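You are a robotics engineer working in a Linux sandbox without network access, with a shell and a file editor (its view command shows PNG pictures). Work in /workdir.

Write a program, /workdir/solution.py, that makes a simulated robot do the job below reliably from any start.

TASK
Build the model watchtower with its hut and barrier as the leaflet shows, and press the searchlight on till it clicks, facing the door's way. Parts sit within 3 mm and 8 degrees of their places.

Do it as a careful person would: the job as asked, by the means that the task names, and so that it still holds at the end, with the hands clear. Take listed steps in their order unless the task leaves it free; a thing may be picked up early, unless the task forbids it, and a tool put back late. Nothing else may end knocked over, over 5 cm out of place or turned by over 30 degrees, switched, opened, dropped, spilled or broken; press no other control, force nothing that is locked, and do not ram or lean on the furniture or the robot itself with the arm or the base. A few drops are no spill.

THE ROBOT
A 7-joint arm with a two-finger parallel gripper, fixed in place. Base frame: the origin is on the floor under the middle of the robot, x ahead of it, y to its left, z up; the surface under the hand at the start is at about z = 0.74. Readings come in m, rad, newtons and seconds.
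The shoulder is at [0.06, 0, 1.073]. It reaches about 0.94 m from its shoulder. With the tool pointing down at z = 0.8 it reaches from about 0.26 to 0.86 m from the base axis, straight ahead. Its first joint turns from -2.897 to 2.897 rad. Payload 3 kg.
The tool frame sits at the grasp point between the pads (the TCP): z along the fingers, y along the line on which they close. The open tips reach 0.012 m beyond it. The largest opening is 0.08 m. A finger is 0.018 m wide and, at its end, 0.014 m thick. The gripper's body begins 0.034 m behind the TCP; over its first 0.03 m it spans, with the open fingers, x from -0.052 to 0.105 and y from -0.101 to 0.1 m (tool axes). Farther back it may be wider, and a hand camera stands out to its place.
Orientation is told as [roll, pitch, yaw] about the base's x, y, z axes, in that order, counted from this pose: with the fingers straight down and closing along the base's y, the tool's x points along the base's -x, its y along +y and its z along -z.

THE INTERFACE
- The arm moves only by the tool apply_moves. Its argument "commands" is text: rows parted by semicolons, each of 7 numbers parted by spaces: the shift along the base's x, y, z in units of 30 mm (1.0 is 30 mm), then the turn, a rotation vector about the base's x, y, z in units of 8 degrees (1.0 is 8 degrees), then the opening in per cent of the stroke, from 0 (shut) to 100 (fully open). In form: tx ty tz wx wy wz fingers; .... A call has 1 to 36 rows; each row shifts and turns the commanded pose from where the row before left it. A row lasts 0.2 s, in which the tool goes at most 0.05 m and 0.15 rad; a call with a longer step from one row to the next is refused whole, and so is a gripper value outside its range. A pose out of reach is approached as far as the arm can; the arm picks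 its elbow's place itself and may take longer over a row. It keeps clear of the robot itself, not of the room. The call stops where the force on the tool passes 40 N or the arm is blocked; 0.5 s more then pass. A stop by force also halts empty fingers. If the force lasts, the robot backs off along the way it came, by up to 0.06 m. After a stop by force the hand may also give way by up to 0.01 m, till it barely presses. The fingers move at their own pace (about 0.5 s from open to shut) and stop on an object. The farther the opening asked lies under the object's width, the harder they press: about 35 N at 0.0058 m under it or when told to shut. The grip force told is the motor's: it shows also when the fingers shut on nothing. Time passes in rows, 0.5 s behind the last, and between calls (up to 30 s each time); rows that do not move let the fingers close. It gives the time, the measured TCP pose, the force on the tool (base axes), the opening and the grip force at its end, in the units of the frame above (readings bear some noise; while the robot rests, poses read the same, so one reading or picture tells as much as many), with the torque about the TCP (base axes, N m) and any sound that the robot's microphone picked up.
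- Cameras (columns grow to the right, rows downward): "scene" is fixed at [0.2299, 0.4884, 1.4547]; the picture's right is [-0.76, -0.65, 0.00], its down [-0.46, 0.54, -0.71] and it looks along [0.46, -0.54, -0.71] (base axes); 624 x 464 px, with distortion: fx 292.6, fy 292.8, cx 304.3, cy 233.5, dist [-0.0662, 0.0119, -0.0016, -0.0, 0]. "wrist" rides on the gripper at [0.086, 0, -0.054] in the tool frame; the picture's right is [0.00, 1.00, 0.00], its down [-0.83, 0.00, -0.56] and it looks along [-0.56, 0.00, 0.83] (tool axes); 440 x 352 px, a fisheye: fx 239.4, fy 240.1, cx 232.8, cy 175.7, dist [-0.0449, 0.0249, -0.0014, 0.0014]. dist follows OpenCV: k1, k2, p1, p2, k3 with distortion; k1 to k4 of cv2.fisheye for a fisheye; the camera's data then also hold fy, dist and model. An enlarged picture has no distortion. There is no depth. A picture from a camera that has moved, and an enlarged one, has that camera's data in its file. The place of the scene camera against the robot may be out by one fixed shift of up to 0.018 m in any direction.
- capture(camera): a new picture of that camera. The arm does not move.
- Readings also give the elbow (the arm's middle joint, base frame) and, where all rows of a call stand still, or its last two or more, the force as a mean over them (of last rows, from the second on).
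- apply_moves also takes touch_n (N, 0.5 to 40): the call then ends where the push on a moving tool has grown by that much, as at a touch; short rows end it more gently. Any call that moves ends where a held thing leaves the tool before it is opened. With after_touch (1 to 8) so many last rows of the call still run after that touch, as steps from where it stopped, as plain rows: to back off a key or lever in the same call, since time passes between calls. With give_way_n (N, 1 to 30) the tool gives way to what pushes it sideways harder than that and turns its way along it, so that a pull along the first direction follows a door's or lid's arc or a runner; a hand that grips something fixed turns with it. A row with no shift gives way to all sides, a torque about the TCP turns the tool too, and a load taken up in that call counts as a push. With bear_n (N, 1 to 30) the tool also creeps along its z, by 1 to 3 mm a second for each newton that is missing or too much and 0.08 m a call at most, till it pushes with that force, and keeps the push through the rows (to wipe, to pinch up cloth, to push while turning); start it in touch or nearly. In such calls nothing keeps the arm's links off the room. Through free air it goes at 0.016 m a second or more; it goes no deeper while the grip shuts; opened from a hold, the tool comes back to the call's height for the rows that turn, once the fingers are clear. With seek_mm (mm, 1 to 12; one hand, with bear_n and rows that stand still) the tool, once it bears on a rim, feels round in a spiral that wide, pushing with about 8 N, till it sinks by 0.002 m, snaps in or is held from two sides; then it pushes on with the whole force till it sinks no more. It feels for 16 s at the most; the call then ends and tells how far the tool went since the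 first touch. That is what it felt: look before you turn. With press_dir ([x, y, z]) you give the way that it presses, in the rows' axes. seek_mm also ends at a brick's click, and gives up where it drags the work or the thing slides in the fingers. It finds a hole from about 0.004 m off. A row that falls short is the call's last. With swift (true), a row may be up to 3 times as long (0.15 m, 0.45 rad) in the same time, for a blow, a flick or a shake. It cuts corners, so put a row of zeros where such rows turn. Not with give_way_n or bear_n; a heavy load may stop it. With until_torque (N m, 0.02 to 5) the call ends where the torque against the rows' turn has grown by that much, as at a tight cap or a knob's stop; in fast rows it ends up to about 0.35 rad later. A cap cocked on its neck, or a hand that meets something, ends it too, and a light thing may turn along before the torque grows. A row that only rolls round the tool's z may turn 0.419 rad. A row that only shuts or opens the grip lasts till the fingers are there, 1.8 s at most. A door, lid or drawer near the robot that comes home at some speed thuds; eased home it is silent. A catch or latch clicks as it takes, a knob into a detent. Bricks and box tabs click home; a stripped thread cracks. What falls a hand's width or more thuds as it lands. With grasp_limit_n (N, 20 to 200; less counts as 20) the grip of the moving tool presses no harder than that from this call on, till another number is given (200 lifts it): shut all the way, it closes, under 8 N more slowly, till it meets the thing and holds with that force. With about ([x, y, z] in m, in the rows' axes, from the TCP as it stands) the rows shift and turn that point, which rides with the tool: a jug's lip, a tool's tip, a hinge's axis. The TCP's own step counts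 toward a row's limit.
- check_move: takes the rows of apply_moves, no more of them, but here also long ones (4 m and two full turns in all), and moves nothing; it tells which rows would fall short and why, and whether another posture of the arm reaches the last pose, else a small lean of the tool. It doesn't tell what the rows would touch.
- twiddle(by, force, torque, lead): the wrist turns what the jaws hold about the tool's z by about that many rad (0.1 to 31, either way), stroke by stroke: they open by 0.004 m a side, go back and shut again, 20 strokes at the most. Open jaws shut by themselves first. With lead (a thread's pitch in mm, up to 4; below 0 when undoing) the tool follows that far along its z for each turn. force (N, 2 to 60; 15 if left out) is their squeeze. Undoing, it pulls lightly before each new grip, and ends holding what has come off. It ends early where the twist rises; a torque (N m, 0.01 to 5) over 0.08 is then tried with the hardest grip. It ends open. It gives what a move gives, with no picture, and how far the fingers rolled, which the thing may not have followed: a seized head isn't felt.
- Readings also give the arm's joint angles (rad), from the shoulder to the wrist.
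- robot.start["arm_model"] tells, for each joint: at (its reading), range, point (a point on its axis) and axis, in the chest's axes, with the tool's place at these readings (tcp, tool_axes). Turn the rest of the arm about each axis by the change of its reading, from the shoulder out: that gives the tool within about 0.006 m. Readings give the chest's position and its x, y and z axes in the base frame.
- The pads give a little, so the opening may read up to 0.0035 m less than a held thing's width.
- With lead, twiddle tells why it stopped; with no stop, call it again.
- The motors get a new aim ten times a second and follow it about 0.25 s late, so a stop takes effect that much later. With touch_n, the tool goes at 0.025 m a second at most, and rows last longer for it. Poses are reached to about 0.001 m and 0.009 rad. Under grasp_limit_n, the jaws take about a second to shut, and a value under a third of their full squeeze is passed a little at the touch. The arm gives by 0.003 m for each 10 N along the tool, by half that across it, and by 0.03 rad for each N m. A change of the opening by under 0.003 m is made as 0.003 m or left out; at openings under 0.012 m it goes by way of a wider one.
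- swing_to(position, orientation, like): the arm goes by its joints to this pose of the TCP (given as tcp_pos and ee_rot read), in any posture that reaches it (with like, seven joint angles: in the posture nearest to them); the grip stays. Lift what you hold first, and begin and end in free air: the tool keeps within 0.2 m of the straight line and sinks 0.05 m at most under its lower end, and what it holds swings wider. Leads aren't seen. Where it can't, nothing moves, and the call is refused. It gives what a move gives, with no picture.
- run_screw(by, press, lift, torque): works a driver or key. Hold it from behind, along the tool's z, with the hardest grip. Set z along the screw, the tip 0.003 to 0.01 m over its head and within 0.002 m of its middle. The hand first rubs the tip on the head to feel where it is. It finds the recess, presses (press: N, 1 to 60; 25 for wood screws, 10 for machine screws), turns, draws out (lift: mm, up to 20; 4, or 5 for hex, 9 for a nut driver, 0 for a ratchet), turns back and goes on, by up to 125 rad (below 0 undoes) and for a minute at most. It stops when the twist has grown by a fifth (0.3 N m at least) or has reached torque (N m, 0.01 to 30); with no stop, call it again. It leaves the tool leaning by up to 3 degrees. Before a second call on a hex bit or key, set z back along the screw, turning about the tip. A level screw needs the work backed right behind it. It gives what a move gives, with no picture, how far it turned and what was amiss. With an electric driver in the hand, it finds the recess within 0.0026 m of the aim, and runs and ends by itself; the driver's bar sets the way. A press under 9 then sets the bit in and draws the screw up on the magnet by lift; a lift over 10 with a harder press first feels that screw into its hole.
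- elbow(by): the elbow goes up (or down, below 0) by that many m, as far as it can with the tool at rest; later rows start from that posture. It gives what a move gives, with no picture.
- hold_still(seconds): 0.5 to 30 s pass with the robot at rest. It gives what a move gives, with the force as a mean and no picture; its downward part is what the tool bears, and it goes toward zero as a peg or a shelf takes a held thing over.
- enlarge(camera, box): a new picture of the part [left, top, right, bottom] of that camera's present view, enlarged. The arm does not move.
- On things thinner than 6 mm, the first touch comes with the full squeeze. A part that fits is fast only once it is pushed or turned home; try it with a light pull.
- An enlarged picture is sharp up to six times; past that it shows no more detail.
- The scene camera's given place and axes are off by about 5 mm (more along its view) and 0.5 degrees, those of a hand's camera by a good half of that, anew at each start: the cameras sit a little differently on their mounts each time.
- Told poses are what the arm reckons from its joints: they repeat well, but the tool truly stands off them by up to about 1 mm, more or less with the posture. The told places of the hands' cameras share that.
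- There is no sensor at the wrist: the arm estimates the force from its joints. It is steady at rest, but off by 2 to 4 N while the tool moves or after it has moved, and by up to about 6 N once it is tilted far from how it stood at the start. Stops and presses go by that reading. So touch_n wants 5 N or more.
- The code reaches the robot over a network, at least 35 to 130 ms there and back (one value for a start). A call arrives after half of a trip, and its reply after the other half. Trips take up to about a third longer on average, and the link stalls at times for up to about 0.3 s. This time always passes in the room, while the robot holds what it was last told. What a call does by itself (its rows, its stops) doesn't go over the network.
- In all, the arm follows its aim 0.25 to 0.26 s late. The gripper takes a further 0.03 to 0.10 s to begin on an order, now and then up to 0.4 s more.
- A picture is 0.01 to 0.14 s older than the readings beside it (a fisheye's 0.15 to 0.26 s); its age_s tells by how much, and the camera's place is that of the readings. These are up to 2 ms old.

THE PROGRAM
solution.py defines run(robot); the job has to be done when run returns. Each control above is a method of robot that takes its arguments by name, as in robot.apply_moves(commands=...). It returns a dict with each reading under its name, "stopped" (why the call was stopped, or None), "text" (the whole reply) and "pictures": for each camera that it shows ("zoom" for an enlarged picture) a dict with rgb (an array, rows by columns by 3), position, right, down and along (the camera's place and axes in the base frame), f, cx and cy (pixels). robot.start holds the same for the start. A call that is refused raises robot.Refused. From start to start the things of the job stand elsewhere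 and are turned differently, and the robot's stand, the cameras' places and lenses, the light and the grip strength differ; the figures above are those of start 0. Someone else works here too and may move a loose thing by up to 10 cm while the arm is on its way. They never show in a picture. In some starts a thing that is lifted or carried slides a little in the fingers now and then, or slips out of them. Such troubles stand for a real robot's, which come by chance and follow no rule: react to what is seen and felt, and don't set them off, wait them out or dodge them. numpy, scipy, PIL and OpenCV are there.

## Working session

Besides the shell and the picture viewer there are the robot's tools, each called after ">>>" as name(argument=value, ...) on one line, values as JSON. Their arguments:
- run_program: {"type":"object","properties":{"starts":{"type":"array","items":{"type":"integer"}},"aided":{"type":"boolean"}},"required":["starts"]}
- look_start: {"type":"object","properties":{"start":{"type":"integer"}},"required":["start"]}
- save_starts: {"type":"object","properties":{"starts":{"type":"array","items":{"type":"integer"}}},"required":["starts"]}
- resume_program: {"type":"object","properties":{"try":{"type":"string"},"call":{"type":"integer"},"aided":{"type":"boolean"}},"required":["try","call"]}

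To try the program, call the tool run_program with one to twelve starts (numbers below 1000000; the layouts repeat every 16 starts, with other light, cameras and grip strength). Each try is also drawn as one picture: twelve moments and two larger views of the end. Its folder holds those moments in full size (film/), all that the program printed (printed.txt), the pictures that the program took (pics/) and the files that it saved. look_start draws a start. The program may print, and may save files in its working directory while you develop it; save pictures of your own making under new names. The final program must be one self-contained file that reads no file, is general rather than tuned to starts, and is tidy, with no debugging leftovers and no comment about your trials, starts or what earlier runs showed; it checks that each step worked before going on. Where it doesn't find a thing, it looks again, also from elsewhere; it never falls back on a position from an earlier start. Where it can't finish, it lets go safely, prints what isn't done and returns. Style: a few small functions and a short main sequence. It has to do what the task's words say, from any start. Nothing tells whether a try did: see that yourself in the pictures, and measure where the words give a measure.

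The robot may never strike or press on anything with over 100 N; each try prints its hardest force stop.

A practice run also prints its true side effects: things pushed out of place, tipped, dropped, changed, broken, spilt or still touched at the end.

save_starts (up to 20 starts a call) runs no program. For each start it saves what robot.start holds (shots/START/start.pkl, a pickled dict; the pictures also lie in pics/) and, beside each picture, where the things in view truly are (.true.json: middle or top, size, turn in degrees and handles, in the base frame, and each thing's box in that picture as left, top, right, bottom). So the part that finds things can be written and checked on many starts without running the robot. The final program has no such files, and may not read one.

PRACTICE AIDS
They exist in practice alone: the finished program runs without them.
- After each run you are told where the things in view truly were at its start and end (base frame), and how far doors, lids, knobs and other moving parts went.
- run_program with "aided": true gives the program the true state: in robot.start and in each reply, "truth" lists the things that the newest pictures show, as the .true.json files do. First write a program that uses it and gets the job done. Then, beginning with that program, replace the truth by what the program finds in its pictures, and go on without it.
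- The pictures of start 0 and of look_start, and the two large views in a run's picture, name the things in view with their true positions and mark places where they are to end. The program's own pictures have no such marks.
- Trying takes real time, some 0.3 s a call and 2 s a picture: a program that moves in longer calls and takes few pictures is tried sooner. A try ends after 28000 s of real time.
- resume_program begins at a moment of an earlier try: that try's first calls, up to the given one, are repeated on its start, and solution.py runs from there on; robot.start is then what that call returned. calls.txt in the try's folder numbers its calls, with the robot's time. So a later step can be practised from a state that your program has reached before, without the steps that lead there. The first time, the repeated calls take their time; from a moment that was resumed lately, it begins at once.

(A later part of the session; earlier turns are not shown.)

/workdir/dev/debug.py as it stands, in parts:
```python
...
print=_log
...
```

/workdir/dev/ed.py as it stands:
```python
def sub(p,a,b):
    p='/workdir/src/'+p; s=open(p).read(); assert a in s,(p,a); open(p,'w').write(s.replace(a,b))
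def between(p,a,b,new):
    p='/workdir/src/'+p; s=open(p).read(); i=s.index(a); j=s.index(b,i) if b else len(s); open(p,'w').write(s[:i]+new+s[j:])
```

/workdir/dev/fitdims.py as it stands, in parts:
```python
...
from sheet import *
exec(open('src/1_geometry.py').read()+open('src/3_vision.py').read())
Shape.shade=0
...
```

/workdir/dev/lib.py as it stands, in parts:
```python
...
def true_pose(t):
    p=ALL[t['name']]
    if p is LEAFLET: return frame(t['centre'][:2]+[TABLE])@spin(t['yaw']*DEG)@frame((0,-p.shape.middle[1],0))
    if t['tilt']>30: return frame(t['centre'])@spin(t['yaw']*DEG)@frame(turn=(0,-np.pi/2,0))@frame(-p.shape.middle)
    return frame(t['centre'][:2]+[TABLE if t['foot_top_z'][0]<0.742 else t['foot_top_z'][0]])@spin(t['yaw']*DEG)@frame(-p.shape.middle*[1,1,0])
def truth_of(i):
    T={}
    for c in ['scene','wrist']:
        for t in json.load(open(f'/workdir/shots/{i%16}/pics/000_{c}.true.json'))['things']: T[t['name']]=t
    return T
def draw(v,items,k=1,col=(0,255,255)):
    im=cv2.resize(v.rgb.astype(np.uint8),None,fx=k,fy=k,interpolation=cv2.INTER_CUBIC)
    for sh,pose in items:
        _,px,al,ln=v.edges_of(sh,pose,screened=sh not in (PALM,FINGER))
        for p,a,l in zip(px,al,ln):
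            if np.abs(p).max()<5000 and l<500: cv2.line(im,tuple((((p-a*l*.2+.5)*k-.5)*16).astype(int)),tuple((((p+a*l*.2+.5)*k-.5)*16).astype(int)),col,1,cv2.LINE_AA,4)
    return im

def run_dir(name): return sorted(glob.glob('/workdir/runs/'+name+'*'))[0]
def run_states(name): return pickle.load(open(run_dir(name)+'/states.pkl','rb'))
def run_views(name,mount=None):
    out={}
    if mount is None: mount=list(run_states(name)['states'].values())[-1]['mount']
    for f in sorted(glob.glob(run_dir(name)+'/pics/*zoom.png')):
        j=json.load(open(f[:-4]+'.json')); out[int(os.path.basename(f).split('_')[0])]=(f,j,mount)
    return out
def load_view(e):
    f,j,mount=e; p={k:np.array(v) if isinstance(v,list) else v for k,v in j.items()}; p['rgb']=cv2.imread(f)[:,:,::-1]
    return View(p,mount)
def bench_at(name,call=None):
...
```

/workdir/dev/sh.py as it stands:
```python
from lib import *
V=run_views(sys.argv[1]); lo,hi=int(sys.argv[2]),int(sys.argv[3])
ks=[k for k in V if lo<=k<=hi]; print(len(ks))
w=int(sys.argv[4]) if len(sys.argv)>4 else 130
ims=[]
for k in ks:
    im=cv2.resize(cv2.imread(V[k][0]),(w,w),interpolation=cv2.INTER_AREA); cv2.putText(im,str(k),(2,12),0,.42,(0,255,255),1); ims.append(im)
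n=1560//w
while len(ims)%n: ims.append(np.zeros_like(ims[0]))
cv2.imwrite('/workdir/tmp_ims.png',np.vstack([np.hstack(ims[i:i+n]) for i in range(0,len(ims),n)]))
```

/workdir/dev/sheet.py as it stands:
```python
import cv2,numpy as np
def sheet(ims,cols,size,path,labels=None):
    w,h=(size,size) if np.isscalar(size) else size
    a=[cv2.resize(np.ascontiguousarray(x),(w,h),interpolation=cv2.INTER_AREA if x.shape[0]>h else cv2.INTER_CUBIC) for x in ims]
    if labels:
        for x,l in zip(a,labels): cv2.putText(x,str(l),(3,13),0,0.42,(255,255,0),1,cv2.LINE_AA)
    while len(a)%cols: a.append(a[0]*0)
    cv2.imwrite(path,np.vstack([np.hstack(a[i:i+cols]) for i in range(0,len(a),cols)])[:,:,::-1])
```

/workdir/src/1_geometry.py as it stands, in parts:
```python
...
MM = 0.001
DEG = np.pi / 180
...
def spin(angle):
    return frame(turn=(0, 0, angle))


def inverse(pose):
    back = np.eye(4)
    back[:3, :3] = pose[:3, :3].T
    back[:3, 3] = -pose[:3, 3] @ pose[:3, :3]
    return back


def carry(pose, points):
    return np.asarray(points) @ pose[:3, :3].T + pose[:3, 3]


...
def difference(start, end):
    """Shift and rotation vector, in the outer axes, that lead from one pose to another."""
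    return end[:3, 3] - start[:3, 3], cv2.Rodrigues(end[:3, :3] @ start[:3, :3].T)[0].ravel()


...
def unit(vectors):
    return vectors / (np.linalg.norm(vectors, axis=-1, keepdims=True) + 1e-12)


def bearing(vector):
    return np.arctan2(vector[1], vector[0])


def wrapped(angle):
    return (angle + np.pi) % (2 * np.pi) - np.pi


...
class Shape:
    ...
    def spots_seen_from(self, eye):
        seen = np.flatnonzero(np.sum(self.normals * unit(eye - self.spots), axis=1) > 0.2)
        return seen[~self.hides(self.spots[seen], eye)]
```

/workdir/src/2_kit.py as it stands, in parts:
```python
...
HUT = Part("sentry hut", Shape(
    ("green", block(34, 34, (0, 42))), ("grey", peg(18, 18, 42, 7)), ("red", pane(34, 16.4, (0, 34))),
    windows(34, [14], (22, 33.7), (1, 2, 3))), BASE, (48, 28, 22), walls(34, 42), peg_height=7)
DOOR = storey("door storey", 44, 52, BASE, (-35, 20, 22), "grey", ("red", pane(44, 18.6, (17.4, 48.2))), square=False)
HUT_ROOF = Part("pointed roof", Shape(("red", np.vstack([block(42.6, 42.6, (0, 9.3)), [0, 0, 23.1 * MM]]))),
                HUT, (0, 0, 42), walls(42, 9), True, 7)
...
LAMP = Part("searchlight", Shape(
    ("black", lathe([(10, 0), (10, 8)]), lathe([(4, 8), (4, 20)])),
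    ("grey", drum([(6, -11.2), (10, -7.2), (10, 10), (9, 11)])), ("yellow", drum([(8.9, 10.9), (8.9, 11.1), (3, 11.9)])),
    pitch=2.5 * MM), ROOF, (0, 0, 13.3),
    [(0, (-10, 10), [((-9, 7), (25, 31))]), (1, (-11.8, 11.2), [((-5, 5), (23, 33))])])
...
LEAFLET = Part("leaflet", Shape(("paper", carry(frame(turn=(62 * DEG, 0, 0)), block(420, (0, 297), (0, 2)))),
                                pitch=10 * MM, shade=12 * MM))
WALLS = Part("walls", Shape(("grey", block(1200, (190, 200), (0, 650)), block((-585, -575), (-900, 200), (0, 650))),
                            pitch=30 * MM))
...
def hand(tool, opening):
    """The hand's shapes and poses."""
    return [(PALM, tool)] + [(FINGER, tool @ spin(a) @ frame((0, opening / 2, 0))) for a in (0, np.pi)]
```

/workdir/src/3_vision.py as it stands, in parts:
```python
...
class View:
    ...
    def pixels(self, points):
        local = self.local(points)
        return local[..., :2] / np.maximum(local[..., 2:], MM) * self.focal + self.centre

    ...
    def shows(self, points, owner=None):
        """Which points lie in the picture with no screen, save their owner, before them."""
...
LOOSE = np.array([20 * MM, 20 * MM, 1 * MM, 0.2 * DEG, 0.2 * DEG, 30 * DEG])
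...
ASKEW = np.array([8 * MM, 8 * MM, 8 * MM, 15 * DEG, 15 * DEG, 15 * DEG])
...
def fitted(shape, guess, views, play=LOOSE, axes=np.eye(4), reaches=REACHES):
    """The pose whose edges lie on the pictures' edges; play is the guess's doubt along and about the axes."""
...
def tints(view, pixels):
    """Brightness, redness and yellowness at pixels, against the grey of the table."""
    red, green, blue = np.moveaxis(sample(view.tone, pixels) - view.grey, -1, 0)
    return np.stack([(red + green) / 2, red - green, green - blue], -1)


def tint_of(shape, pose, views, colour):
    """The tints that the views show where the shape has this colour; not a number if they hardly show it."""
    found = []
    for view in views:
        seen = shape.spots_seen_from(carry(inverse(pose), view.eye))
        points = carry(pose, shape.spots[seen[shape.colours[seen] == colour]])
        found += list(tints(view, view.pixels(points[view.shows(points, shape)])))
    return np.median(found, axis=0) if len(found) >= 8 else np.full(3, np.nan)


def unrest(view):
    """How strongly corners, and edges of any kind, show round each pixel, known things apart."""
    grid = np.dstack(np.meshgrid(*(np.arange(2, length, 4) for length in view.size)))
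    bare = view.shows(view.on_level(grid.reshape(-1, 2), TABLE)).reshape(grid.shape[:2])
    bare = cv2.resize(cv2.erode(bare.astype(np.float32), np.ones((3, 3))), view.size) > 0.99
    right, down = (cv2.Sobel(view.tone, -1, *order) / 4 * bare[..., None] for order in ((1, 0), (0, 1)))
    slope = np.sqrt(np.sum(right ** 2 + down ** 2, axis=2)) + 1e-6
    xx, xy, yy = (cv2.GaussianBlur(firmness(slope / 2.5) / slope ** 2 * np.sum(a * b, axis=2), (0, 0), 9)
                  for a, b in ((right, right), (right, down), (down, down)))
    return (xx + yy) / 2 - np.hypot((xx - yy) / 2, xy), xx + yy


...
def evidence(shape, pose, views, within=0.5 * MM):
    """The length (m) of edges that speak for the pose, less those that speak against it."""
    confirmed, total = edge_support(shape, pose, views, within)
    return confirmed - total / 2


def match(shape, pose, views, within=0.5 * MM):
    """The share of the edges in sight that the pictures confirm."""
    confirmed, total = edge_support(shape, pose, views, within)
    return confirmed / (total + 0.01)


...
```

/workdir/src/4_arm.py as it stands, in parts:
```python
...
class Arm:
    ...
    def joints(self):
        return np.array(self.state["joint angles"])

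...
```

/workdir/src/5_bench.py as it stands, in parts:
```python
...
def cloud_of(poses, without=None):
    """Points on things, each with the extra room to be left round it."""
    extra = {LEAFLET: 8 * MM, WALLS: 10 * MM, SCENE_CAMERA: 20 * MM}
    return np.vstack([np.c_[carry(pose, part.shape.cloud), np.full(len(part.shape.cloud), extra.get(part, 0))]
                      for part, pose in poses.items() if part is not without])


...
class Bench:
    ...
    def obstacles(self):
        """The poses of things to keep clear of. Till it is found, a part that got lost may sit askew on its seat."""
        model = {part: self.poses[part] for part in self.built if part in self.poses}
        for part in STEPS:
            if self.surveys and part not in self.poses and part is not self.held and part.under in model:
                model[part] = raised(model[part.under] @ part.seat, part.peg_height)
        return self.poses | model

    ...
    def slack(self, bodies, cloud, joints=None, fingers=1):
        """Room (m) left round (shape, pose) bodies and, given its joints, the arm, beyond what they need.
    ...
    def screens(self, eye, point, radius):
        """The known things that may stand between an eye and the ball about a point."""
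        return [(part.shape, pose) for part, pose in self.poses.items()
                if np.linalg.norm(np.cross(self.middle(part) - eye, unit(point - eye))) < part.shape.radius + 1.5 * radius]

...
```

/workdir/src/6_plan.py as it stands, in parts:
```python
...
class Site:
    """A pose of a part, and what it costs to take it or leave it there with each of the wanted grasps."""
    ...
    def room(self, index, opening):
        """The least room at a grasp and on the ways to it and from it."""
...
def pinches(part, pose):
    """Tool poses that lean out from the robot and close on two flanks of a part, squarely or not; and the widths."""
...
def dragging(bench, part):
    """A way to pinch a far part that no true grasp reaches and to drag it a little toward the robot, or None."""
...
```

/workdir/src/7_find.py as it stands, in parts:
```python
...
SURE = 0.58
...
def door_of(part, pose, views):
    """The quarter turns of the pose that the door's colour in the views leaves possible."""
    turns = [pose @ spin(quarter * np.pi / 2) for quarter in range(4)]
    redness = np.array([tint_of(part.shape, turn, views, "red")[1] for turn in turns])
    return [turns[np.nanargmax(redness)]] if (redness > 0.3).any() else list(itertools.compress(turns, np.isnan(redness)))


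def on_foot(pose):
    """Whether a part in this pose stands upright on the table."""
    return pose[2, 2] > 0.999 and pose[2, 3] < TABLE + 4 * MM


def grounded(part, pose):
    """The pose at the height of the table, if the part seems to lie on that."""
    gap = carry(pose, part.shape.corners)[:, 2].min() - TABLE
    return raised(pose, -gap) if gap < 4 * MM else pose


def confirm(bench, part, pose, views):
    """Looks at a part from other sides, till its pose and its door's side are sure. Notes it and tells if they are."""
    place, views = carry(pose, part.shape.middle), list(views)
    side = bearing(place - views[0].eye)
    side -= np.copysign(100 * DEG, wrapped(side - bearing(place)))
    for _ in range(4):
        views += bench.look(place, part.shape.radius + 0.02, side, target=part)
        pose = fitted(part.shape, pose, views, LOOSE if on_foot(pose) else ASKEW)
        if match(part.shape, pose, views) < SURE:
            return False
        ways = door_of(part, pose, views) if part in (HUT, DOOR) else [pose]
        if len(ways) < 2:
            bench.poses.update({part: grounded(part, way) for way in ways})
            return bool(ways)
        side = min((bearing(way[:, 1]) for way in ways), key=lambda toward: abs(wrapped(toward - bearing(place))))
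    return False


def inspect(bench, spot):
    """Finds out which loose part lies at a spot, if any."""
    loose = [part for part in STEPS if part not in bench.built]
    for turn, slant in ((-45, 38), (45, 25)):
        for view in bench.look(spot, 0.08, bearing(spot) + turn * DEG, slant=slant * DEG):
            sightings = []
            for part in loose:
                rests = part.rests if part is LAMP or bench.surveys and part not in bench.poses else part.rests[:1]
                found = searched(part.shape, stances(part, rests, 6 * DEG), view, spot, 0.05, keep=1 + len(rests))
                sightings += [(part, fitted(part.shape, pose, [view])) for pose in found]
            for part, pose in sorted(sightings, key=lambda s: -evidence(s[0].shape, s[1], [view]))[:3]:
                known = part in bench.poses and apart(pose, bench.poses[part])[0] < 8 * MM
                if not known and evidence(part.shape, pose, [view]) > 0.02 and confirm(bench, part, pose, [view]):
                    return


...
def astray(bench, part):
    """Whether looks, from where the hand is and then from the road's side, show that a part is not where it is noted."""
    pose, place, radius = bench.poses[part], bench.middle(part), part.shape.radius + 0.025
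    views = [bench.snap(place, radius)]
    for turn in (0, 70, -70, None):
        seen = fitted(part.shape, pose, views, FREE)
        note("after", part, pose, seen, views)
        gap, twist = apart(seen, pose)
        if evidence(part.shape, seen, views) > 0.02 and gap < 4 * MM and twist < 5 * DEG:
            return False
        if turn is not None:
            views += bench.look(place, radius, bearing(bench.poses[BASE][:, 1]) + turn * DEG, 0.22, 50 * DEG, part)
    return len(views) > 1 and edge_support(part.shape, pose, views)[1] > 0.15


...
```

View /workdir/tmp_ims.png

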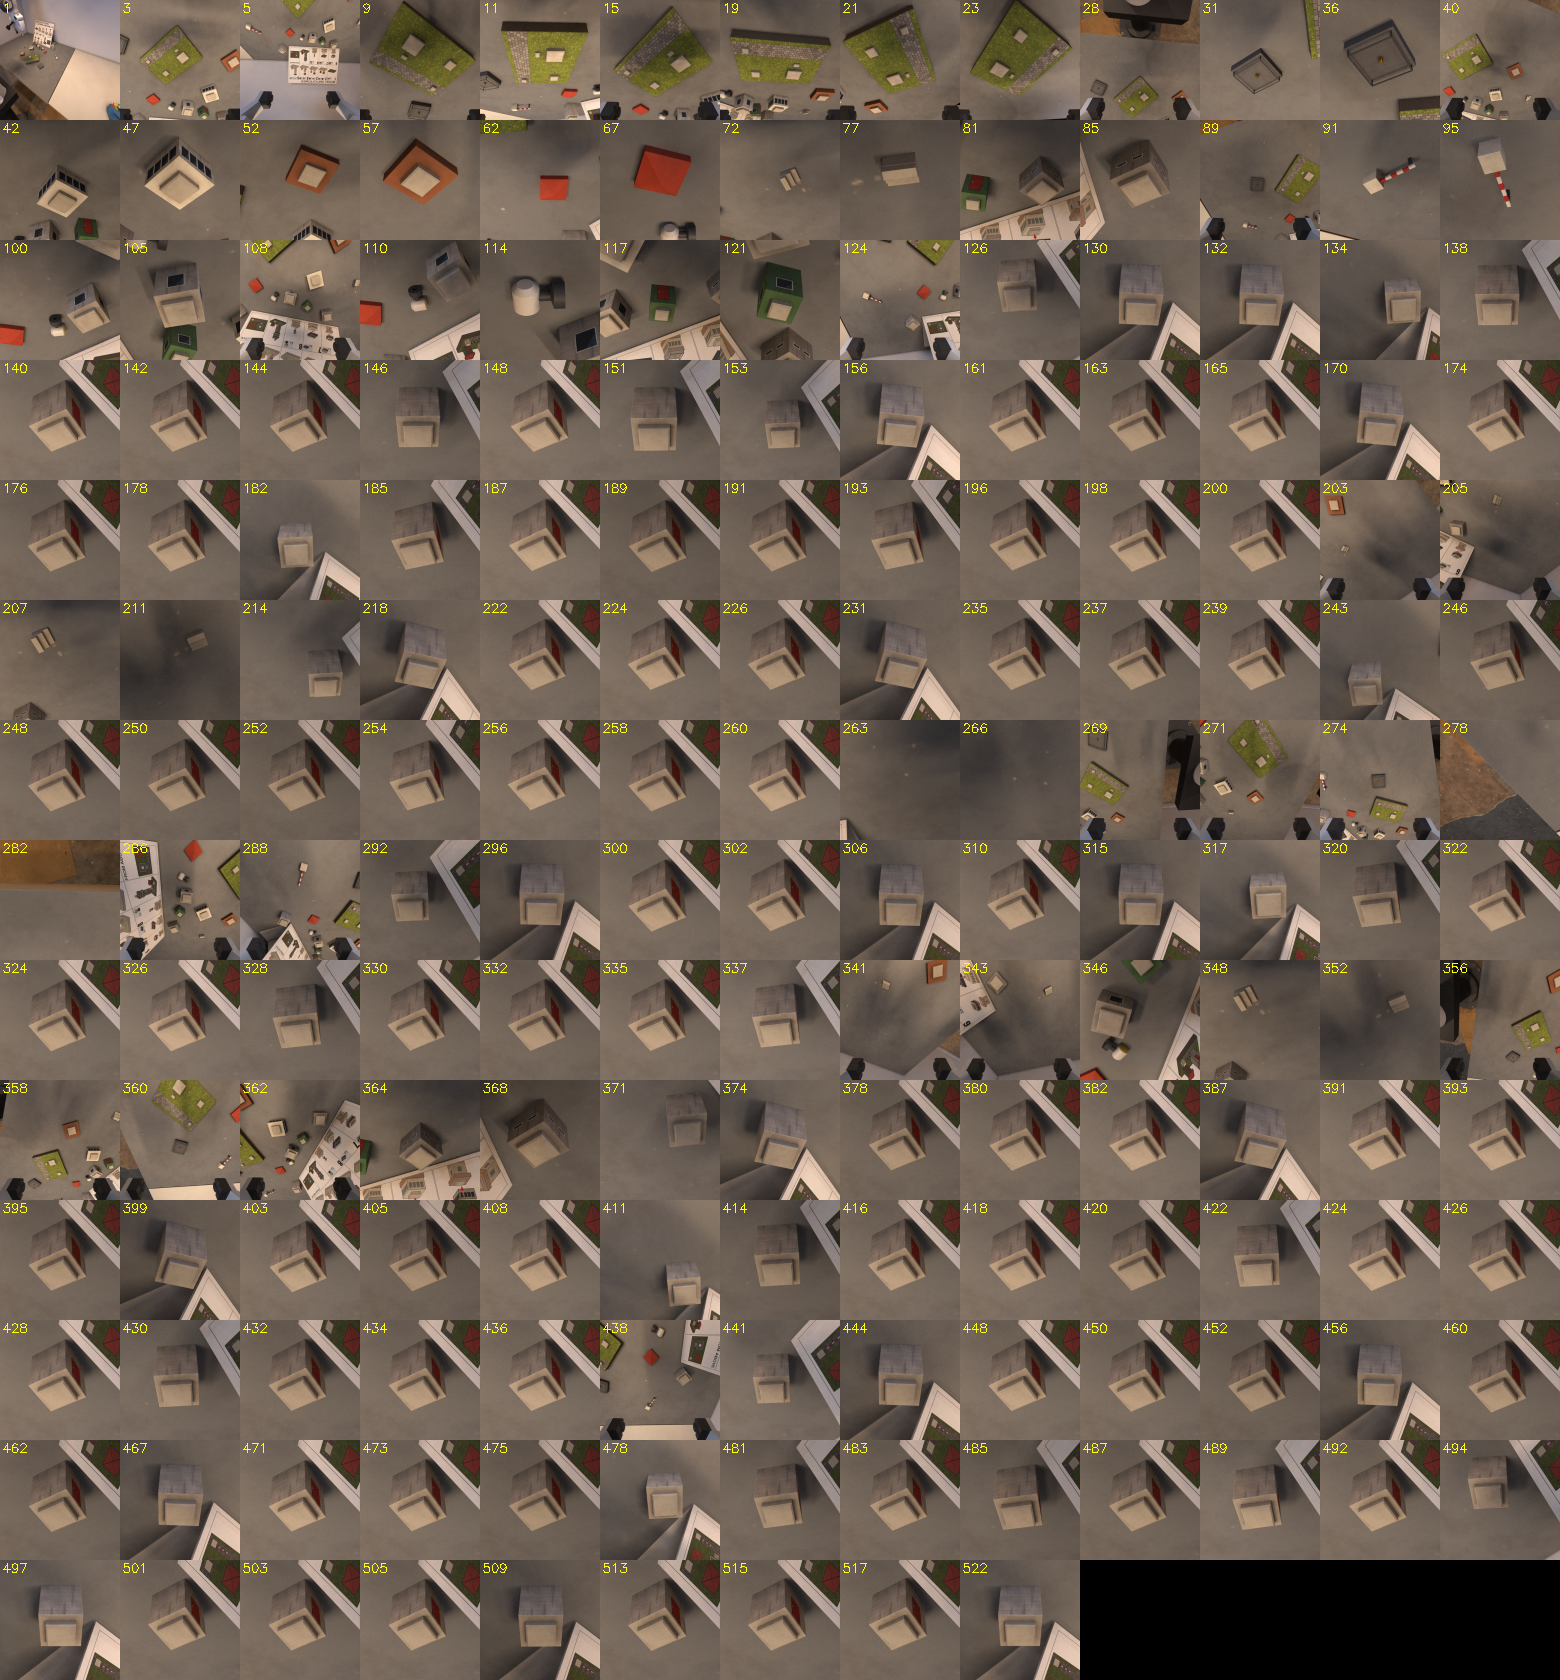

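```bash
cd /workdir && cat > dev/q8.py <<'E'
from lib import *
b=bench_at('021_start103',524); V=run_views('021_start103')
pose=b.poses[DOOR]; print(pose[:3,3],bearing(pose[:,0])/DEG)
for k in (126,130,134,138,140,142,146,156,161,517,522):
    v=load_view(V[k]); p=fitted(DOOR.shape,pose,[v])
    row=[]
    for q in range(4):
        t=p@spin(q*np.pi/2); seen=DOOR.shape.spots_seen_from(carry(inverse(t),v.eye))
        row.append('%d %s|%s'%((DOOR.shape.colours[seen]=='red').sum(),tint_of(DOOR.shape,t,[v],'red'),''))
    print(k,'%.2f'%match(DOOR.shape,p,[v]),v.grey,*row)
v=load_view(V[140]); cv2.imwrite('/workdir/tmp_ims.png',np.hstack([cv2.resize(draw(load_view(V[k]),[(DOOR.shape,pose)]),(450,450)) for k in (140,130,138)])[:,:,::-1])
E
OMP_NUM_THREADS=1 python dev/q8.py
```

```text
[ 0.84 -0.1   0.74] 41.29749562922411
126 0.82 [4.87 4.77 4.69] 0 [nan nan nan]| 0 [nan nan nan]| 33 [-0.04  0.03  0.  ]| 0 [nan nan nan]|
130 0.85 [4.78 4.68 4.61] 0 [nan nan nan]| 0 [nan nan nan]| 0 [nan nan nan]| 33 [ 0.07 -0.   -0.06]|
134 0.83 [4.75 4.66 4.6 ] 0 [nan nan nan]| 0 [nan nan nan]| 0 [nan nan nan]| 33 [ 0.14  0.01 -0.04]|
138 0.85 [4.9  4.8  4.71] 0 [nan nan nan]| 0 [nan nan nan]| 33 [-0.12  0.02 -0.02]| 0 [nan nan nan]|
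140 0.78 [5.   4.89 4.79] 0 [nan nan nan]| 33 [-0.76  0.64  0.05]| 33 [-0.05  0.03  0.  ]| 0 [nan nan nan]|
142 0.78 [4.97 4.86 4.77] 0 [nan nan nan]| 33 [-0.77  0.63  0.03]| 33 [-0.06  0.03  0.  ]| 0 [nan nan nan]|
146 0.87 [4.89 4.79 4.7 ] 0 [nan nan nan]| 0 [nan nan nan]| 33 [-0.12  0.02 -0.01]| 0 [nan nan nan]|
156 0.82 [4.88 4.79 4.72] 0 [nan nan nan]| 0 [nan nan nan]| 0 [nan nan nan]| 33 [ 0.06 -0.01 -0.05]|
161 0.78 [4.97 4.87 4.77] 0 [nan nan nan]| 33 [-0.76  0.63  0.04]| 33 [-0.06  0.03  0.  ]| 0 [nan nan nan]|
517 0.81 [4.93 4.82 4.72] 0 [nan nan nan]| 33 [-0.76  0.62  0.04]| 33 [-0.05  0.03  0.  ]| 0 [nan nan nan]|
522 0.83 [4.8  4.71 4.63] 0 [nan nan nan]| 0 [nan nan nan]| 0 [nan nan nan]| 33 [ 0.08 -0.01 -0.06]|
```

View /workdir/tmp_ims.png

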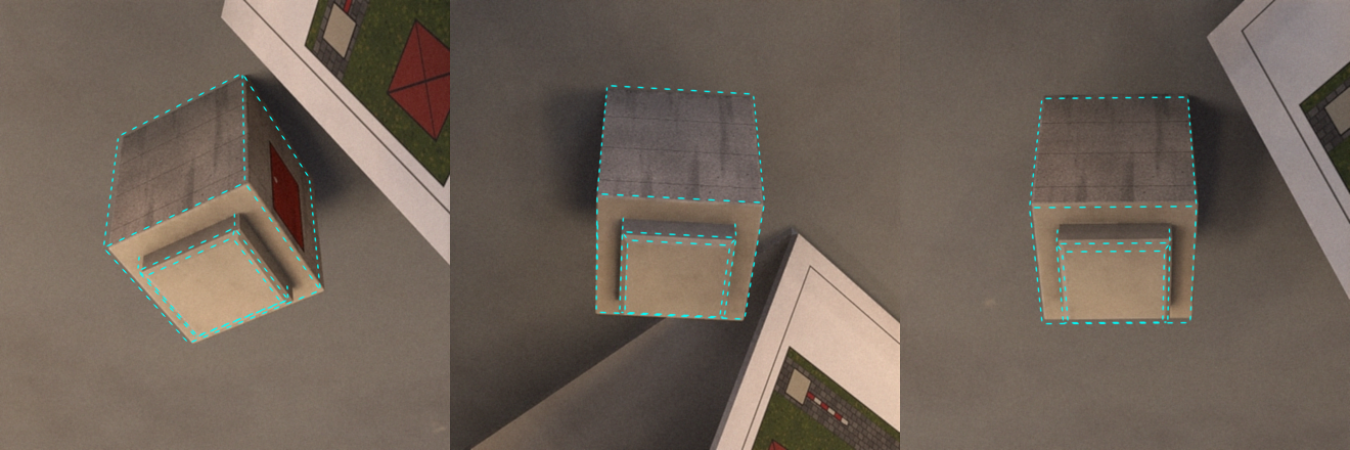

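```bash
cd /workdir && cat > dev/q8.py <<'E'
from lib import *
b=bench_at('021_start103',524); V=run_views('021_start103')
pose=b.poses[DOOR]
T=truth_of(7); lt=true_pose(T['leaflet']); print('leaflet err',[x for x in difference(lt,b.poses[LEAFLET])][0]/MM@lt[:3,:3],difference(lt,b.poses[LEAFLET])[1]/DEG)
print('door in leaflet',carry(inverse(lt),pose[:3,3]))
del b.poses[DOOR]
for k in (494,497,501,509,517,522):
    v=load_view(V[k]); v.screens=b.screens(v.eye,pose[:3,3],.06); p=fitted(DOOR.shape,pose,[v])
    row=[]
    for q in range(4):
        t=p@spin(q*np.pi/2); seen=DOOR.shape.spots_seen_from(carry(inverse(t),v.eye))
        row.append('%d %s %.2f|'%((DOOR.shape.colours[seen]=='red').sum(),tint_of(DOOR.shape,t,[v],'red'),-unit(v.eye-carry(t,(0,-.022,.03)))@t[:3,1]))
    print(k,'%.2f'%match(DOOR.shape,p,[v]),*row)
for n in sorted(glob.glob('/workdir/runs/02[01]_*')):
    n=os.path.basename(n); b=bench_at(n); lt=true_pose(truth_of(int(n.split('start')[1]))['leaflet']); s,t=difference(lt,b.poses[LEAFLET]); print(n,s/MM@lt[:3,:3],t/DEG)
E
OMP_NUM_THREADS=1 python dev/q8.py
```

```text
Traceback (most recent call last):
  File "/workdir/dev/q8.py", line 4, in <module>
    T=truth_of(7); lt=true_pose(T['leaflet']); print('leaflet err',[x for x in difference(lt,b.poses[LEAFLET])][0]/MM@lt[:3,:3],difference(lt,b.poses[LEAFLET])[1]/DEG)
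                                ~^^^^^^^^^^^
KeyError: 'leaflet'
```

```bash
cd /workdir && python - <<'E'
s=open('dev/q8.py').read()
s=s.replace("T=truth_of(7); lt=true_pose(T['leaflet'])","T=run_states('021_start103')['truth']; lt=true_pose(T['leaflet'])").replace("truth_of(int(n.split('start')[1]))['leaflet']","run_states(n)['truth']['leaflet']")
open('dev/q8.py','w').write(s)
E
OMP_NUM_THREADS=1 python dev/q8.py
```

```text
leaflet err [  4.68 -25.74  -0.31] [-0.25  0.17 -0.59]
door in leaflet [ 0.26 -0.02  0.  ]
494 0.81 0 [nan nan nan] -0.60| 0 [nan nan nan] 0.00| 33 [-0.02  0.03  0.01] 0.47| 0 [nan nan nan] -0.17|
497 0.85 0 [nan nan nan] -0.08| 0 [nan nan nan] -0.68| 0 [nan nan nan] -0.07| 33 [ 0.08 -0.01 -0.06] 0.59|
501 0.81 0 [nan nan nan] -0.59| 33 [nan nan nan] 0.26| 33 [-0.06  0.03 -0.  ] 0.48| 0 [nan nan nan] -0.40|
509 0.81 0 [nan nan nan] -0.08| 0 [nan nan nan] -0.68| 0 [nan nan nan] -0.07| 33 [ 0.09 -0.01 -0.06] 0.59|
517 0.79 0 [nan nan nan] -0.59| 33 [nan nan nan] 0.25| 33 [-0.05  0.03  0.  ] 0.48| 0 [nan nan nan] -0.39|
522 0.83 0 [nan nan nan] -0.08| 0 [nan nan nan] -0.68| 0 [nan nan nan] -0.08| 33 [ 0.08 -0.01 -0.06] 0.59|
020_start56 [  0.7  -23.64   2.05] [-0.1   0.05  0.16]
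020_start57 [ -0.91 -22.66   1.09] [-0.06 -0.01 -0.77]
020_start82 [ -0.71 -24.9    1.46] [ 0.02 -0.06 -0.42]
020_start84 [  5.34 -23.06   2.44] [-0.08 -0.09  0.46]
021_start101 [  1.86 -25.09   2.04] [ 0.02  0.05 -0.1 ]
021_start103 [  4.68 -25.74  -0.31] [-0.25  0.17 -0.59]
021_start106 [  1.08 -21.55   2.33] [-0.11  0.01 -0.67]
021_start97 [ -3.01 -21.94   0.7 ] [ 0.02  0.08 -0.7 ]
021_start98 [ -0.44 -23.07   2.97] [-0.02  0.06 -0.69]
021_start99 [ -0.4  -22.18   0.22] [-0.03  0.08  0.07]
```

```bash
cd /workdir && sed -n 515,532p runs/021_start103/calls.txt | cut -c1-120; ls runs/021_start103/pics | grep "^5[23]" | grep zoom.png; cat >> dev/q8.py <<'E'
print('----')
b=bench_at('021_start103',524); del b.poses[DOOR]
vs=[]
for k in (494,522,526):
    if k in V:
        v=load_view(V[k]); v.screens=b.screens(v.eye,pose[:3,3],.06); vs.append(v)
        print(k,[tint_of(DOOR.shape,pose@spin(q*np.pi/2),[v],'red') for q in range(4)])
E
OMP_NUM_THREADS=1 python dev/q8.py | sed -n '/----/,$p'
```

```text
515 695.8 s enlarge
516 701.3 s swing_to
517 703.6 s swing_to
518 703.6 s enlarge
519 705.8 s swing_to
520 707.8 s swing_to
521 709.8 s swing_to
522 709.9 s enlarge
523 710.8 s swing_to
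524 710.8 s enlarge
525 718.1 s apply_moves
526 720.5 s swing_to
527 722.8 s swing_to
528 722.8 s enlarge
529 723.8 s apply_moves
530 727.4 s apply_moves
531 728.3 s apply_moves
532 729.7 s apply_moves
522_zoom.png
526_zoom.png
528_zoom.png
530_zoom.png
535_zoom.png
538_zoom.png
----
494 [array([nan, nan, nan]), array([nan, nan, nan]), array([-0.  ,  0.04,  0.01], dtype=float32), array([nan, nan, nan])]
522 [array([nan, nan, nan]), array([nan, nan, nan]), array([nan, nan, nan]), array([ 0.08, -0.01, -0.06], dtype=float32)]
526 [array([nan, nan, nan]), array([nan, nan, nan]), array([-0.06,  0.03, -0.  ], dtype=float32), array([nan, nan, nan])]
```

```bash
cd /workdir && cat > dev/q8.py <<'E'
from lib import *
import lib
b=bench_at('021_start103',524); V=run_views('021_start103'); b.surveys=1
pose=b.poses.pop(DOOR)
ks=[k for k in V if 494<=k<=528]; print(ks); it=iter(ks)
def look(point,radius,*a,**kw):
    k=next(it); v=load_view(V[k]); v.screens=b.screens(v.eye,point,radius); print('look',k); return [v]
b.look=look
d0=door_of
def d(part,pose,views):
    print(part.name,pose[:3,3],bearing(pose[:,0])/DEG,[tint_of(part.shape,pose@spin(q*np.pi/2),views,'red')[1] for q in range(4)]); return d0(part,pose,views)
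lib.door_of=d
inspect(b,pose[:3,3]+[0,0,.02]); print(b.poses.get(DOOR))
E
OMP_NUM_THREADS=1 python dev/q8.py 2>&1 | tail -32
```

```text
door storey [ 0.84 -0.1   0.74] 130.94513225212188 [np.float64(nan), np.float32(0.03324747), np.float32(-0.009026051), np.float64(nan)]
look 503
door storey [ 0.84 -0.1   0.74] 130.84024693706266 [np.float64(nan), np.float32(0.032077312), np.float32(-0.0077385902), np.float64(nan)]
look 505
door storey [ 0.84 -0.1   0.74] 130.96493855263788 [np.float64(nan), np.float32(0.03148079), np.float32(-0.007258892), np.float64(nan)]
look 509
door storey [ 0.84 -0.1   0.74] 40.56734804560589 [np.float64(nan), np.float64(nan), np.float32(0.035758972), np.float32(-0.011101723)]
look 513
door storey [ 0.84 -0.1   0.74] 40.76461141362001 [np.float64(nan), np.float64(nan), np.float32(0.033283472), np.float32(-0.011882782)]
look 515
door storey [ 0.84 -0.1   0.74] 41.20816962351449 [np.float64(nan), np.float64(nan), np.float32(0.03160143), np.float32(-0.012260914)]
look 517
door storey [ 0.84 -0.1   0.74] 41.23422025309625 [np.float64(nan), np.float64(nan), np.float32(0.031598568), np.float32(-0.012223244)]
look 522
door storey [ 0.84 -0.1   0.74] -49.252259920857135 [np.float32(-0.015257835), np.float64(nan), np.float64(nan), np.float32(0.03535509)]
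look 526
door storey [ 0.84 -0.1   0.74] -49.36855488151234 [np.float32(-0.014627457), np.float64(nan), np.float64(nan), np.float32(0.03277731)]
look 528
door storey [ 0.84 -0.1   0.74] -49.119817050111415 [np.float32(-0.014918327), np.float64(nan), np.float64(nan), np.float32(0.031838894)]
Traceback (most recent call last):
  File "/workdir/dev/q8.py", line 13, in <module>
    inspect(b,pose[:3,3]+[0,0,.02]); print(b.poses.get(DOOR))
    ~~~~~~~^^^^^^^^^^^^^^^^^^^^^^^^
  File "/workdir/src/7_find.py", line 119, in inspect
    if not known and evidence(part.shape, pose, [view]) > 0.02 and confirm(bench, part, pose, [view]):
                                                                   ~~~~~~~^^^^^^^^^^^^^^^^^^^^^^^^^^^
  File "/workdir/src/7_find.py", line 95, in confirm
    views += bench.look(place, part.shape.radius + 0.02, side, target=part)
             ~~~~~~~~~~^^^^^^^^^^^^^^^^^^^^^^^^^^^^^^^^^^^^^^^^^^^^^^^^^^^^
  File "/workdir/dev/q8.py", line 7, in look
    k=next(it); v=load_view(V[k]); v.screens=b.screens(v.eye,point,radius); print('look',k); return [v]
StopIteration
```

```bash
cd /workdir && cat > dev/q9.py <<'E'
from lib import *
n='021_start103'
calls=[int(l.split()[0]) for l in open(run_dir(n)+'/calls.txt') if 'enlarge' in l and l.split()[0].isdigit()]
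V=run_views(n); ks=sorted(V); print(len(calls),len(ks))
print([(c,k) for c,k in zip(calls,ks) if 485<c<540])
print([(c,k) for c,k in zip(calls,ks) if c<130])
print(bench_at(n,524).poses[DOOR])
E
OMP_NUM_THREADS=1 python dev/q9.py; head -5 runs/021_start103/calls.txt; ls runs/021_start103/pics | head -12
```

```text
276 276
[(488, 535), (491, 538), (493, 540), (495, 542), (497, 544), (499, 546), (501, 548), (503, 550), (505, 552), (507, 554), (509, 557), (511, 559), (513, 561), (515, 563), (518, 566), (522, 570), (524, 572), (528, 576), (536, 585), (538, 587)]
[(1, 1), (3, 3), (5, 5), (8, 9), (10, 11), (13, 15), (16, 19), (18, 21), (20, 23), (24, 28), (26, 31), (30, 36), (33, 40), (35, 42), (39, 47), (43, 52), (47, 57), (51, 62), (55, 67), (59, 72), (63, 77), (66, 81), (69, 85), (72, 89), (74, 91), (77, 95), (81, 100), (85, 105), (88, 108), (90, 110), (93, 114), (96, 117), (99, 121), (102, 124), (104, 126), (107, 130), (109, 132), (111, 134), (114, 138), (116, 140), (118, 142), (120, 144), (122, 146), (124, 148), (126, 151), (128, 153)]
[[ 0.75 -0.66  0.    0.84]
 [ 0.66  0.75  0.   -0.1 ]
 [-0.   -0.    1.    0.74]
 [ 0.    0.    0.    1.  ]]
1 0.0 s enlarge
2 1.2 s swing_to
3 1.2 s enlarge
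4 3.4 s swing_to
5 3.5 s enlarge
000_scene.json
000_scene.png
000_wrist.json
000_wrist.png
001_zoom.json
001_zoom.png
003_zoom.json
003_zoom.png
005_zoom.json
005_zoom.png
009_zoom.json
009_zoom.png
```

```bash
cd /workdir && cat > dev/q8.py <<'E'
from lib import *
b=bench_at('021_start103',524); V=run_views('021_start103'); b.surveys=1
pose=b.poses.pop(DOOR)
for k in [k for k in V if 535<=k<=572]:
    v=load_view(V[k]); v.screens=b.screens(v.eye,pose[:3,3],.06)
    print(k,'%.2f'%match(DOOR.shape,pose,[v]),['%.2f(%.2f)'%(tint_of(DOOR.shape,t,[v],'red')[1],-unit(v.eye-carry(t,(0,-.022,.03)))@t[:3,1]) for t in [pose@spin(q*np.pi/2) for q in range(4)]])
E
OMP_NUM_THREADS=1 python dev/q8.py 2>&1 | tail -32; OMP_NUM_THREADS=1 python dev/sh.py 021_start103 559 576 190
```

```text
535 0.17 ['nan(-0.15)', 'nan(-0.43)', 'nan(-0.02)', '0.01(0.29)']
538 0.42 ['nan(-0.64)', 'nan(0.15)', '0.03(0.54)', 'nan(-0.30)']
540 0.33 ['nan(-0.59)', 'nan(0.26)', '0.03(0.49)', 'nan(-0.39)']
542 0.20 ['nan(-0.59)', 'nan(0.25)', '0.03(0.49)', 'nan(-0.39)']
544 0.24 ['nan(-0.59)', 'nan(0.25)', '0.03(0.49)', 'nan(-0.39)']
546 0.38 ['nan(-0.64)', 'nan(0.15)', '0.03(0.54)', 'nan(-0.30)']
548 0.37 ['nan(-0.59)', 'nan(0.26)', '0.03(0.48)', 'nan(-0.40)']
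550 0.25 ['nan(-0.59)', 'nan(0.26)', '0.03(0.48)', 'nan(-0.40)']
552 0.24 ['nan(-0.59)', 'nan(0.26)', '0.03(0.48)', 'nan(-0.40)']
554 0.17 ['nan(-0.64)', 'nan(0.15)', '0.03(0.54)', 'nan(-0.30)']
557 0.38 ['nan(-0.59)', 'nan(0.26)', '0.03(0.48)', 'nan(-0.40)']
559 0.17 ['nan(-0.60)', 'nan(0.26)', '0.03(0.49)', 'nan(-0.39)']
561 0.17 ['nan(-0.60)', 'nan(0.26)', '0.03(0.49)', 'nan(-0.39)']
563 0.42 ['nan(-0.66)', 'nan(-0.10)', '-0.00(0.56)', 'nan(-0.06)']
566 0.41 ['nan(0.05)', 'nan(-0.67)', 'nan(-0.20)', '-0.01(0.57)']
570 0.15 ['nan(-0.59)', 'nan(0.25)', '0.03(0.48)', 'nan(-0.39)']
572 0.15 ['nan(-0.59)', 'nan(0.25)', '0.03(0.48)', 'nan(-0.39)']
7
```

View /workdir/tmp_ims.png

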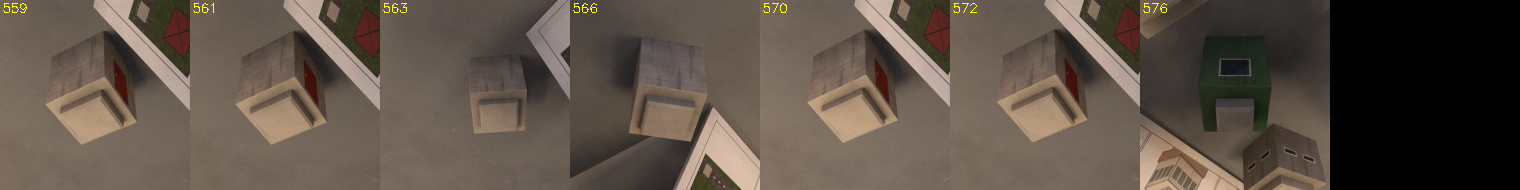

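```bash
cd /workdir && cat > tmp/e.py <<'E'
import sys; sys.path.insert(0,'/workdir/dev')
from ed import *
between('3_vision.py','def tint_of(','def unrest(','''def tint_of(shape, pose, views, colour):
    """The tints that the views show where the shape has this colour; not a number if none shows most of it."""
    found = []
    for view in views:
        seen = shape.spots_seen_from(carry(inverse(pose), view.eye))
        points = carry(pose, shape.spots[seen[shape.colours[seen] == colour]])
        points = points[view.shows(points, shape)]
        if len(points) > 0.6 * np.sum(shape.colours == colour):
            found += list(tints(view, view.pixels(points)))
    return np.median(found, axis=0) if found else np.full(3, np.nan)


''')
sub('7_find.py','''    turns = [pose @ spin(quarter * np.pi / 2) for quarter in range(4)]
    redness''','''    if part not in (HUT, DOOR):
        return [pose]
    turns = [pose @ spin(quarter * np.pi / 2) for quarter in range(4)]
    redness''')
between('7_find.py','def confirm(','def inspect(','''def confirm(bench, part, pose, views):
    """Looks at a part from other sides, if need be for its door. Notes its pose if that holds, and tells whether."""
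    place, views = carry(pose, part.shape.middle), list(views)
    side = bearing(place - views[0].eye)
    side -= np.copysign(100 * DEG, wrapped(side - bearing(place)))
    for count in range(4):
        views += bench.look(place, part.shape.radius + 0.02, side, target=part)
        pose = fitted(part.shape, pose, views, LOOSE if on_foot(pose) else ASKEW)
        ways = door_of(part, pose, views)
        if match(part.shape, pose, views) < SURE or not ways:
            return False
        if len(ways) == 1:
            break
        sides = sorted((bearing(way[:, 1]) for way in ways), key=lambda toward: abs(wrapped(toward - bearing(place))))
        side = sides[count % len(sides)]
    bench.poses[part] = grounded(part, ways[0])
    return True


''')
sub('7_find.py','''        if evidence(part.shape, seen, views) > 0.02 and gap < 4 * MM and twist < 5 * DEG:
            return False
''','''        if evidence(part.shape, seen, views) > 0.02 and gap < 4 * MM and twist < 5 * DEG:
            ways = door_of(part, seen, views)
            if len(ways) < 2 or turn is None:
                return not any(np.allclose(way, seen) for way in ways)
''')
E
python tmp/e.py; cut -c1-200 runs/021_start106/log.txt | grep -v " aim \| support \| held " | sed -n 1,22p; cat > dev/q10.py <<'E'
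from lib import *
import lib
b=bench_at('021_start106',174); b.surveys=1; P=HUT_ROOF
print('in leaflet',carry(inverse(b.poses[LEAFLET]),b.poses[P][:3,3]), b.poses[P][:3,3],bearing(b.poses[P][:,0])/DEG)
s=Site(b,P,b.poses[P],cloud_of(b.obstacles,P)); ok=np.flatnonzero(s.strain<np.inf); print(len(ok),len(s.strain))
for f in np.unique(s.grasps.families[ok]):
    ii=ok[s.grasps.families[ok]==f]; r=[s.room(i,s.grasps.spans[i]+6*MM) for i in ii]; i=ii[np.argmax(r)]
    print(f,len(ii),s.tools[i][:3,2],s.tools[i][:3,0],s.joints[i],'room %.1f'%(max(r)/MM),{p.name:round(b.slack(hand(s.tools[i],.05),cloud_of({p:q}),s.joints[i])/MM,1) for p,q in b.obstacles.items() if p in (LEAFLET,WALLS,LAMP)})
print(len(pinches(P,b.poses[P])),dragging(b,P))
E
OMP_NUM_THREADS=1 python dev/q10.py
```

```text
  ~40 like [ 0.8  0.1 -0.   2.4 -0.3  0.6  1.2] got [ 0.6  0.1  0.2  2.4 -0.3  0.6  1.2] from [ 0.4  0.1  0.1  2.3 -0.1  0.6  0.4]
114 196s plan pointed roof None cpu40
114 196s plan sentry hut FINAL grasp [ 0.   0.  30.8] z[-0.2  0.  -1. ] x[-1.   0.   0.2] span34 open50/50 goal[643.9 263.6 762. ] up1.0 j3 0.0/0.0 cpu46
119 212s take sentry hut [ 0.3 -0.2  0.1] [-0.   0.   0.9] m0.86/0.40 [635.7 552.8 764.6] T[635 553 764] y173 t0
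122 217s grip 0.0 23.2 [0.6, 2.3, -0.1]
123 219s TROUBLE the sentry hut left the fingers
Trying anew: the sentry hut left the fingers.
134 238s plan pointed roof None cpu53
134 238s plan sentry hut FINAL grasp [ 0.   0.  30.8] z[-0.2  0.  -1. ] x[ 1.  -0.  -0.2] span34 open50/50 goal[643.9 263.6 762. ] up1.0 j3 0.0/0.0 cpu55
139 250s take sentry hut [-1.2  0.3 -0.1] [0.  0.  0.2] m0.90/0.37 [638.3 552.4 764.4] T[639 552 764] y173 t0
142 256s grip 0.0 23.1 [1.5, 0.9, 2.7]
152 274s down T [ 0.5 -0.1  0.3] [-0.1  0.   0.2] [0.7, 0.4, 0.7]
156 278s after sentry hut [ 0.2 -0.9  0.8] [-0.1  0.6  0.3] m0.81/0.38 [644.3 262.8 787.3] T[643 263 786] y-1 t0
156 278s plan pointed roof None cpu58
156 278s plan door storey FINAL grasp [ 0.   0.  41.7] z[ 0.  0. -1.] x[-1.  0.  0.] span44 open60/60 goal[560.7 257.7 762. ] up1.0 j3 0.0/0.0 cpu59
160 288s take door storey [-0.6 -0.3  0. ] [ 0.1 -0.   0.1] m0.80/0.50 [750.7  59.1 770.1] T[751  59 770] y43 t0
163 293s grip 0.0 23.4 [2.1, 0.8, 1.1]
170 305s down T [-0.2 -0.3  0.6] [-0.1 -0.1 -0.3] [2.8, 1.2, 0.5]
174 309s after door storey [-0.4 -0.1  0.6] [ 0.  -0.1  0.1] m0.89/0.50 [560.2 257.6 792.6] T[560 257 792] y-2 t0
174 309s plan pointed roof None cpu64
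174 309s TROUBLE no grasp reaches the pointed roof
Trying anew: no grasp reaches the pointed roof.
in leaflet [ 0.29  0.04 -0.  ] [ 0.89 -0.03  0.74] 13.316630019847844
150 30240
87 15 [ 0.49  0.12 -0.87] [-0.84 -0.2  -0.5 ] [ 0.25  1.26 -0.42  1.1   1.07  0.47 -0.91] room -1.7 {'leaflet': np.float64(-1.7), 'walls': np.float64(0.1), 'searchlight': np.float64(0.1)}
88 15 [ 0.33  0.08 -0.94] [-0.91 -0.22 -0.34] [-0.04  1.23  0.    1.02  0.18  0.56 -0.41] room -7.1 {'leaflet': np.float64(-7.1), 'walls': np.float64(0.6), 'searchlight': np.float64(0.6)}
89 45 [ 0.17  0.04 -0.98] [-0.96 -0.23 -0.17] [-0.04  1.41  0.    0.63  0.06  0.94 -0.31] room -12.1 {'leaflet': np.float64(-12.1), 'walls': np.float64(3.1), 'searchlight': np.float64(3.1)}
127 45 [ 0.17  0.04 -0.98] [0.96 0.23 0.17] [-0.04  1.41  0.    0.63  0.06  0.94 -3.45] room -12.1 {'leaflet': np.float64(-12.1), 'walls': np.float64(3.1), 'searchlight': np.float64(3.1)}
128 15 [ 0.33  0.08 -0.94] [0.91 0.22 0.34] [-0.3   1.29  0.42  1.01 -0.45  0.59 -3.28] room -7.1 {'leaflet': np.float64(-7.1), 'walls': np.float64(0.6), 'searchlight': np.float64(0.6)}
129 15 [ 0.49  0.12 -0.87] [0.84 0.2  0.5 ] [-0.57  1.43  0.83  1.09 -1.12  0.49 -3.  ] room -1.7 {'leaflet': np.float64(-1.7), 'walls': np.float64(0.1), 'searchlight': np.float64(0.1)}
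342 None
```

```bash
cd /workdir && cut -c1-210 runs/021_start97/log.txt | grep -v " aim \| support \| held " | grep -n "plan\|TROUBLE\|  #\|grip" | sed -n '1,10p;30,60p'
```

```text
2:356 446s plan sentry hut DRAG grasp [-0.1  8.  24. ] z[ 0.  -0.6 -0.8] x[ 0.  -0.8  0.6] span35 open49/49 goal[ 912.3 -121.9  740. ] up1.0 j3 0.8/0.8 cpu90
4:363 466s TROUBLE the sentry hut is not where it was
6:378 487s plan sentry hut DRAG grasp [ 1.8 16.  29.9] z[-0.2 -0.7 -0.6] x[-0.2 -0.6  0.8] span37 open51/51 goal[930.6 -84.5 740. ] up1.0 j3 0.8/0.8 cpu99
9:386 503s grip -2.8 35.1 [-0.1, -1.8, 1.8]
13:401 526s plan sentry hut FINAL grasp [ 0.   0.  39.3] z[ 0.  -0.6 -0.8] x[-0.   0.8 -0.6] span34 open50/50 goal[ 567.5 -177.1  762. ] up1.0 j3 -0.4/0.0 cpu105
15:408 538s grip -0.1 36.2 [0.4, -0.4, 1.4]
18:420 555s plan door storey FINAL grasp [ 0.   0.  41.7] z[ 0.  0. -1.] x[-1.  0.  0.] span44 open60/60 goal[ 584.5 -258.8  762. ] up1.0 j3 0.0/0.0 cpu108
20:428 570s grip 0.1 36.4 [0.1, -1.7, 1.5]
23:441 589s plan pointed roof FINAL grasp [ 0.   0.  16.5] z[ 0.  0. -1.] x[-1.  0.  0.] span42 open58/58 goal[ 567.5 -177.1  804. ] up1.0 j3 0.0/0.0 cpu114
25:448 605s grip -0.9 36.5 [-0.2, -1.8, 1.3]
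73:634 927s TROUBLE there is no clear way for the arm
75:644 940s plan searchlight STOP grasp [ 9.  -0.3 35. ] z[-0.9  0.  -0.5] x[-0.5  0.   0.9] span23 open39/39 goal[573.5  30.  741.1] up1.0 j3 0.0/0.0 cpu173
77:652 960s grip -0.8 35.3 [3.1, -0.2, 0.9]
78:660 976s TROUBLE there is no clear way for the arm
80:670 989s plan searchlight STOP grasp [ 7.5 -0.3 36.5] z[-0.6  0.  -0.8] x[ 0.8 -0.  -0.6] span23 open39/39 goal[573.5  30.  741.1] up1.0 j3 0.0/0.0 cpu184
82:678 1007s grip -0.8 36.0 [2.5, -0.1, 0.8]
85:691 1029s plan searchlight FINAL grasp [ 0.  -0.3 27.5] z[-0.2  0.  -1. ] x[-1.   0.   0.2] span23 open39/39 goal[ 584.5 -258.8  960.3] up1.0 j3 0.0/-0.0 cpu188
87:701 1046s grip 0.1 35.7 [1.0, -0.1, 0.3]
89:  #710 apply_moves None {'heard': 'snap'}
```

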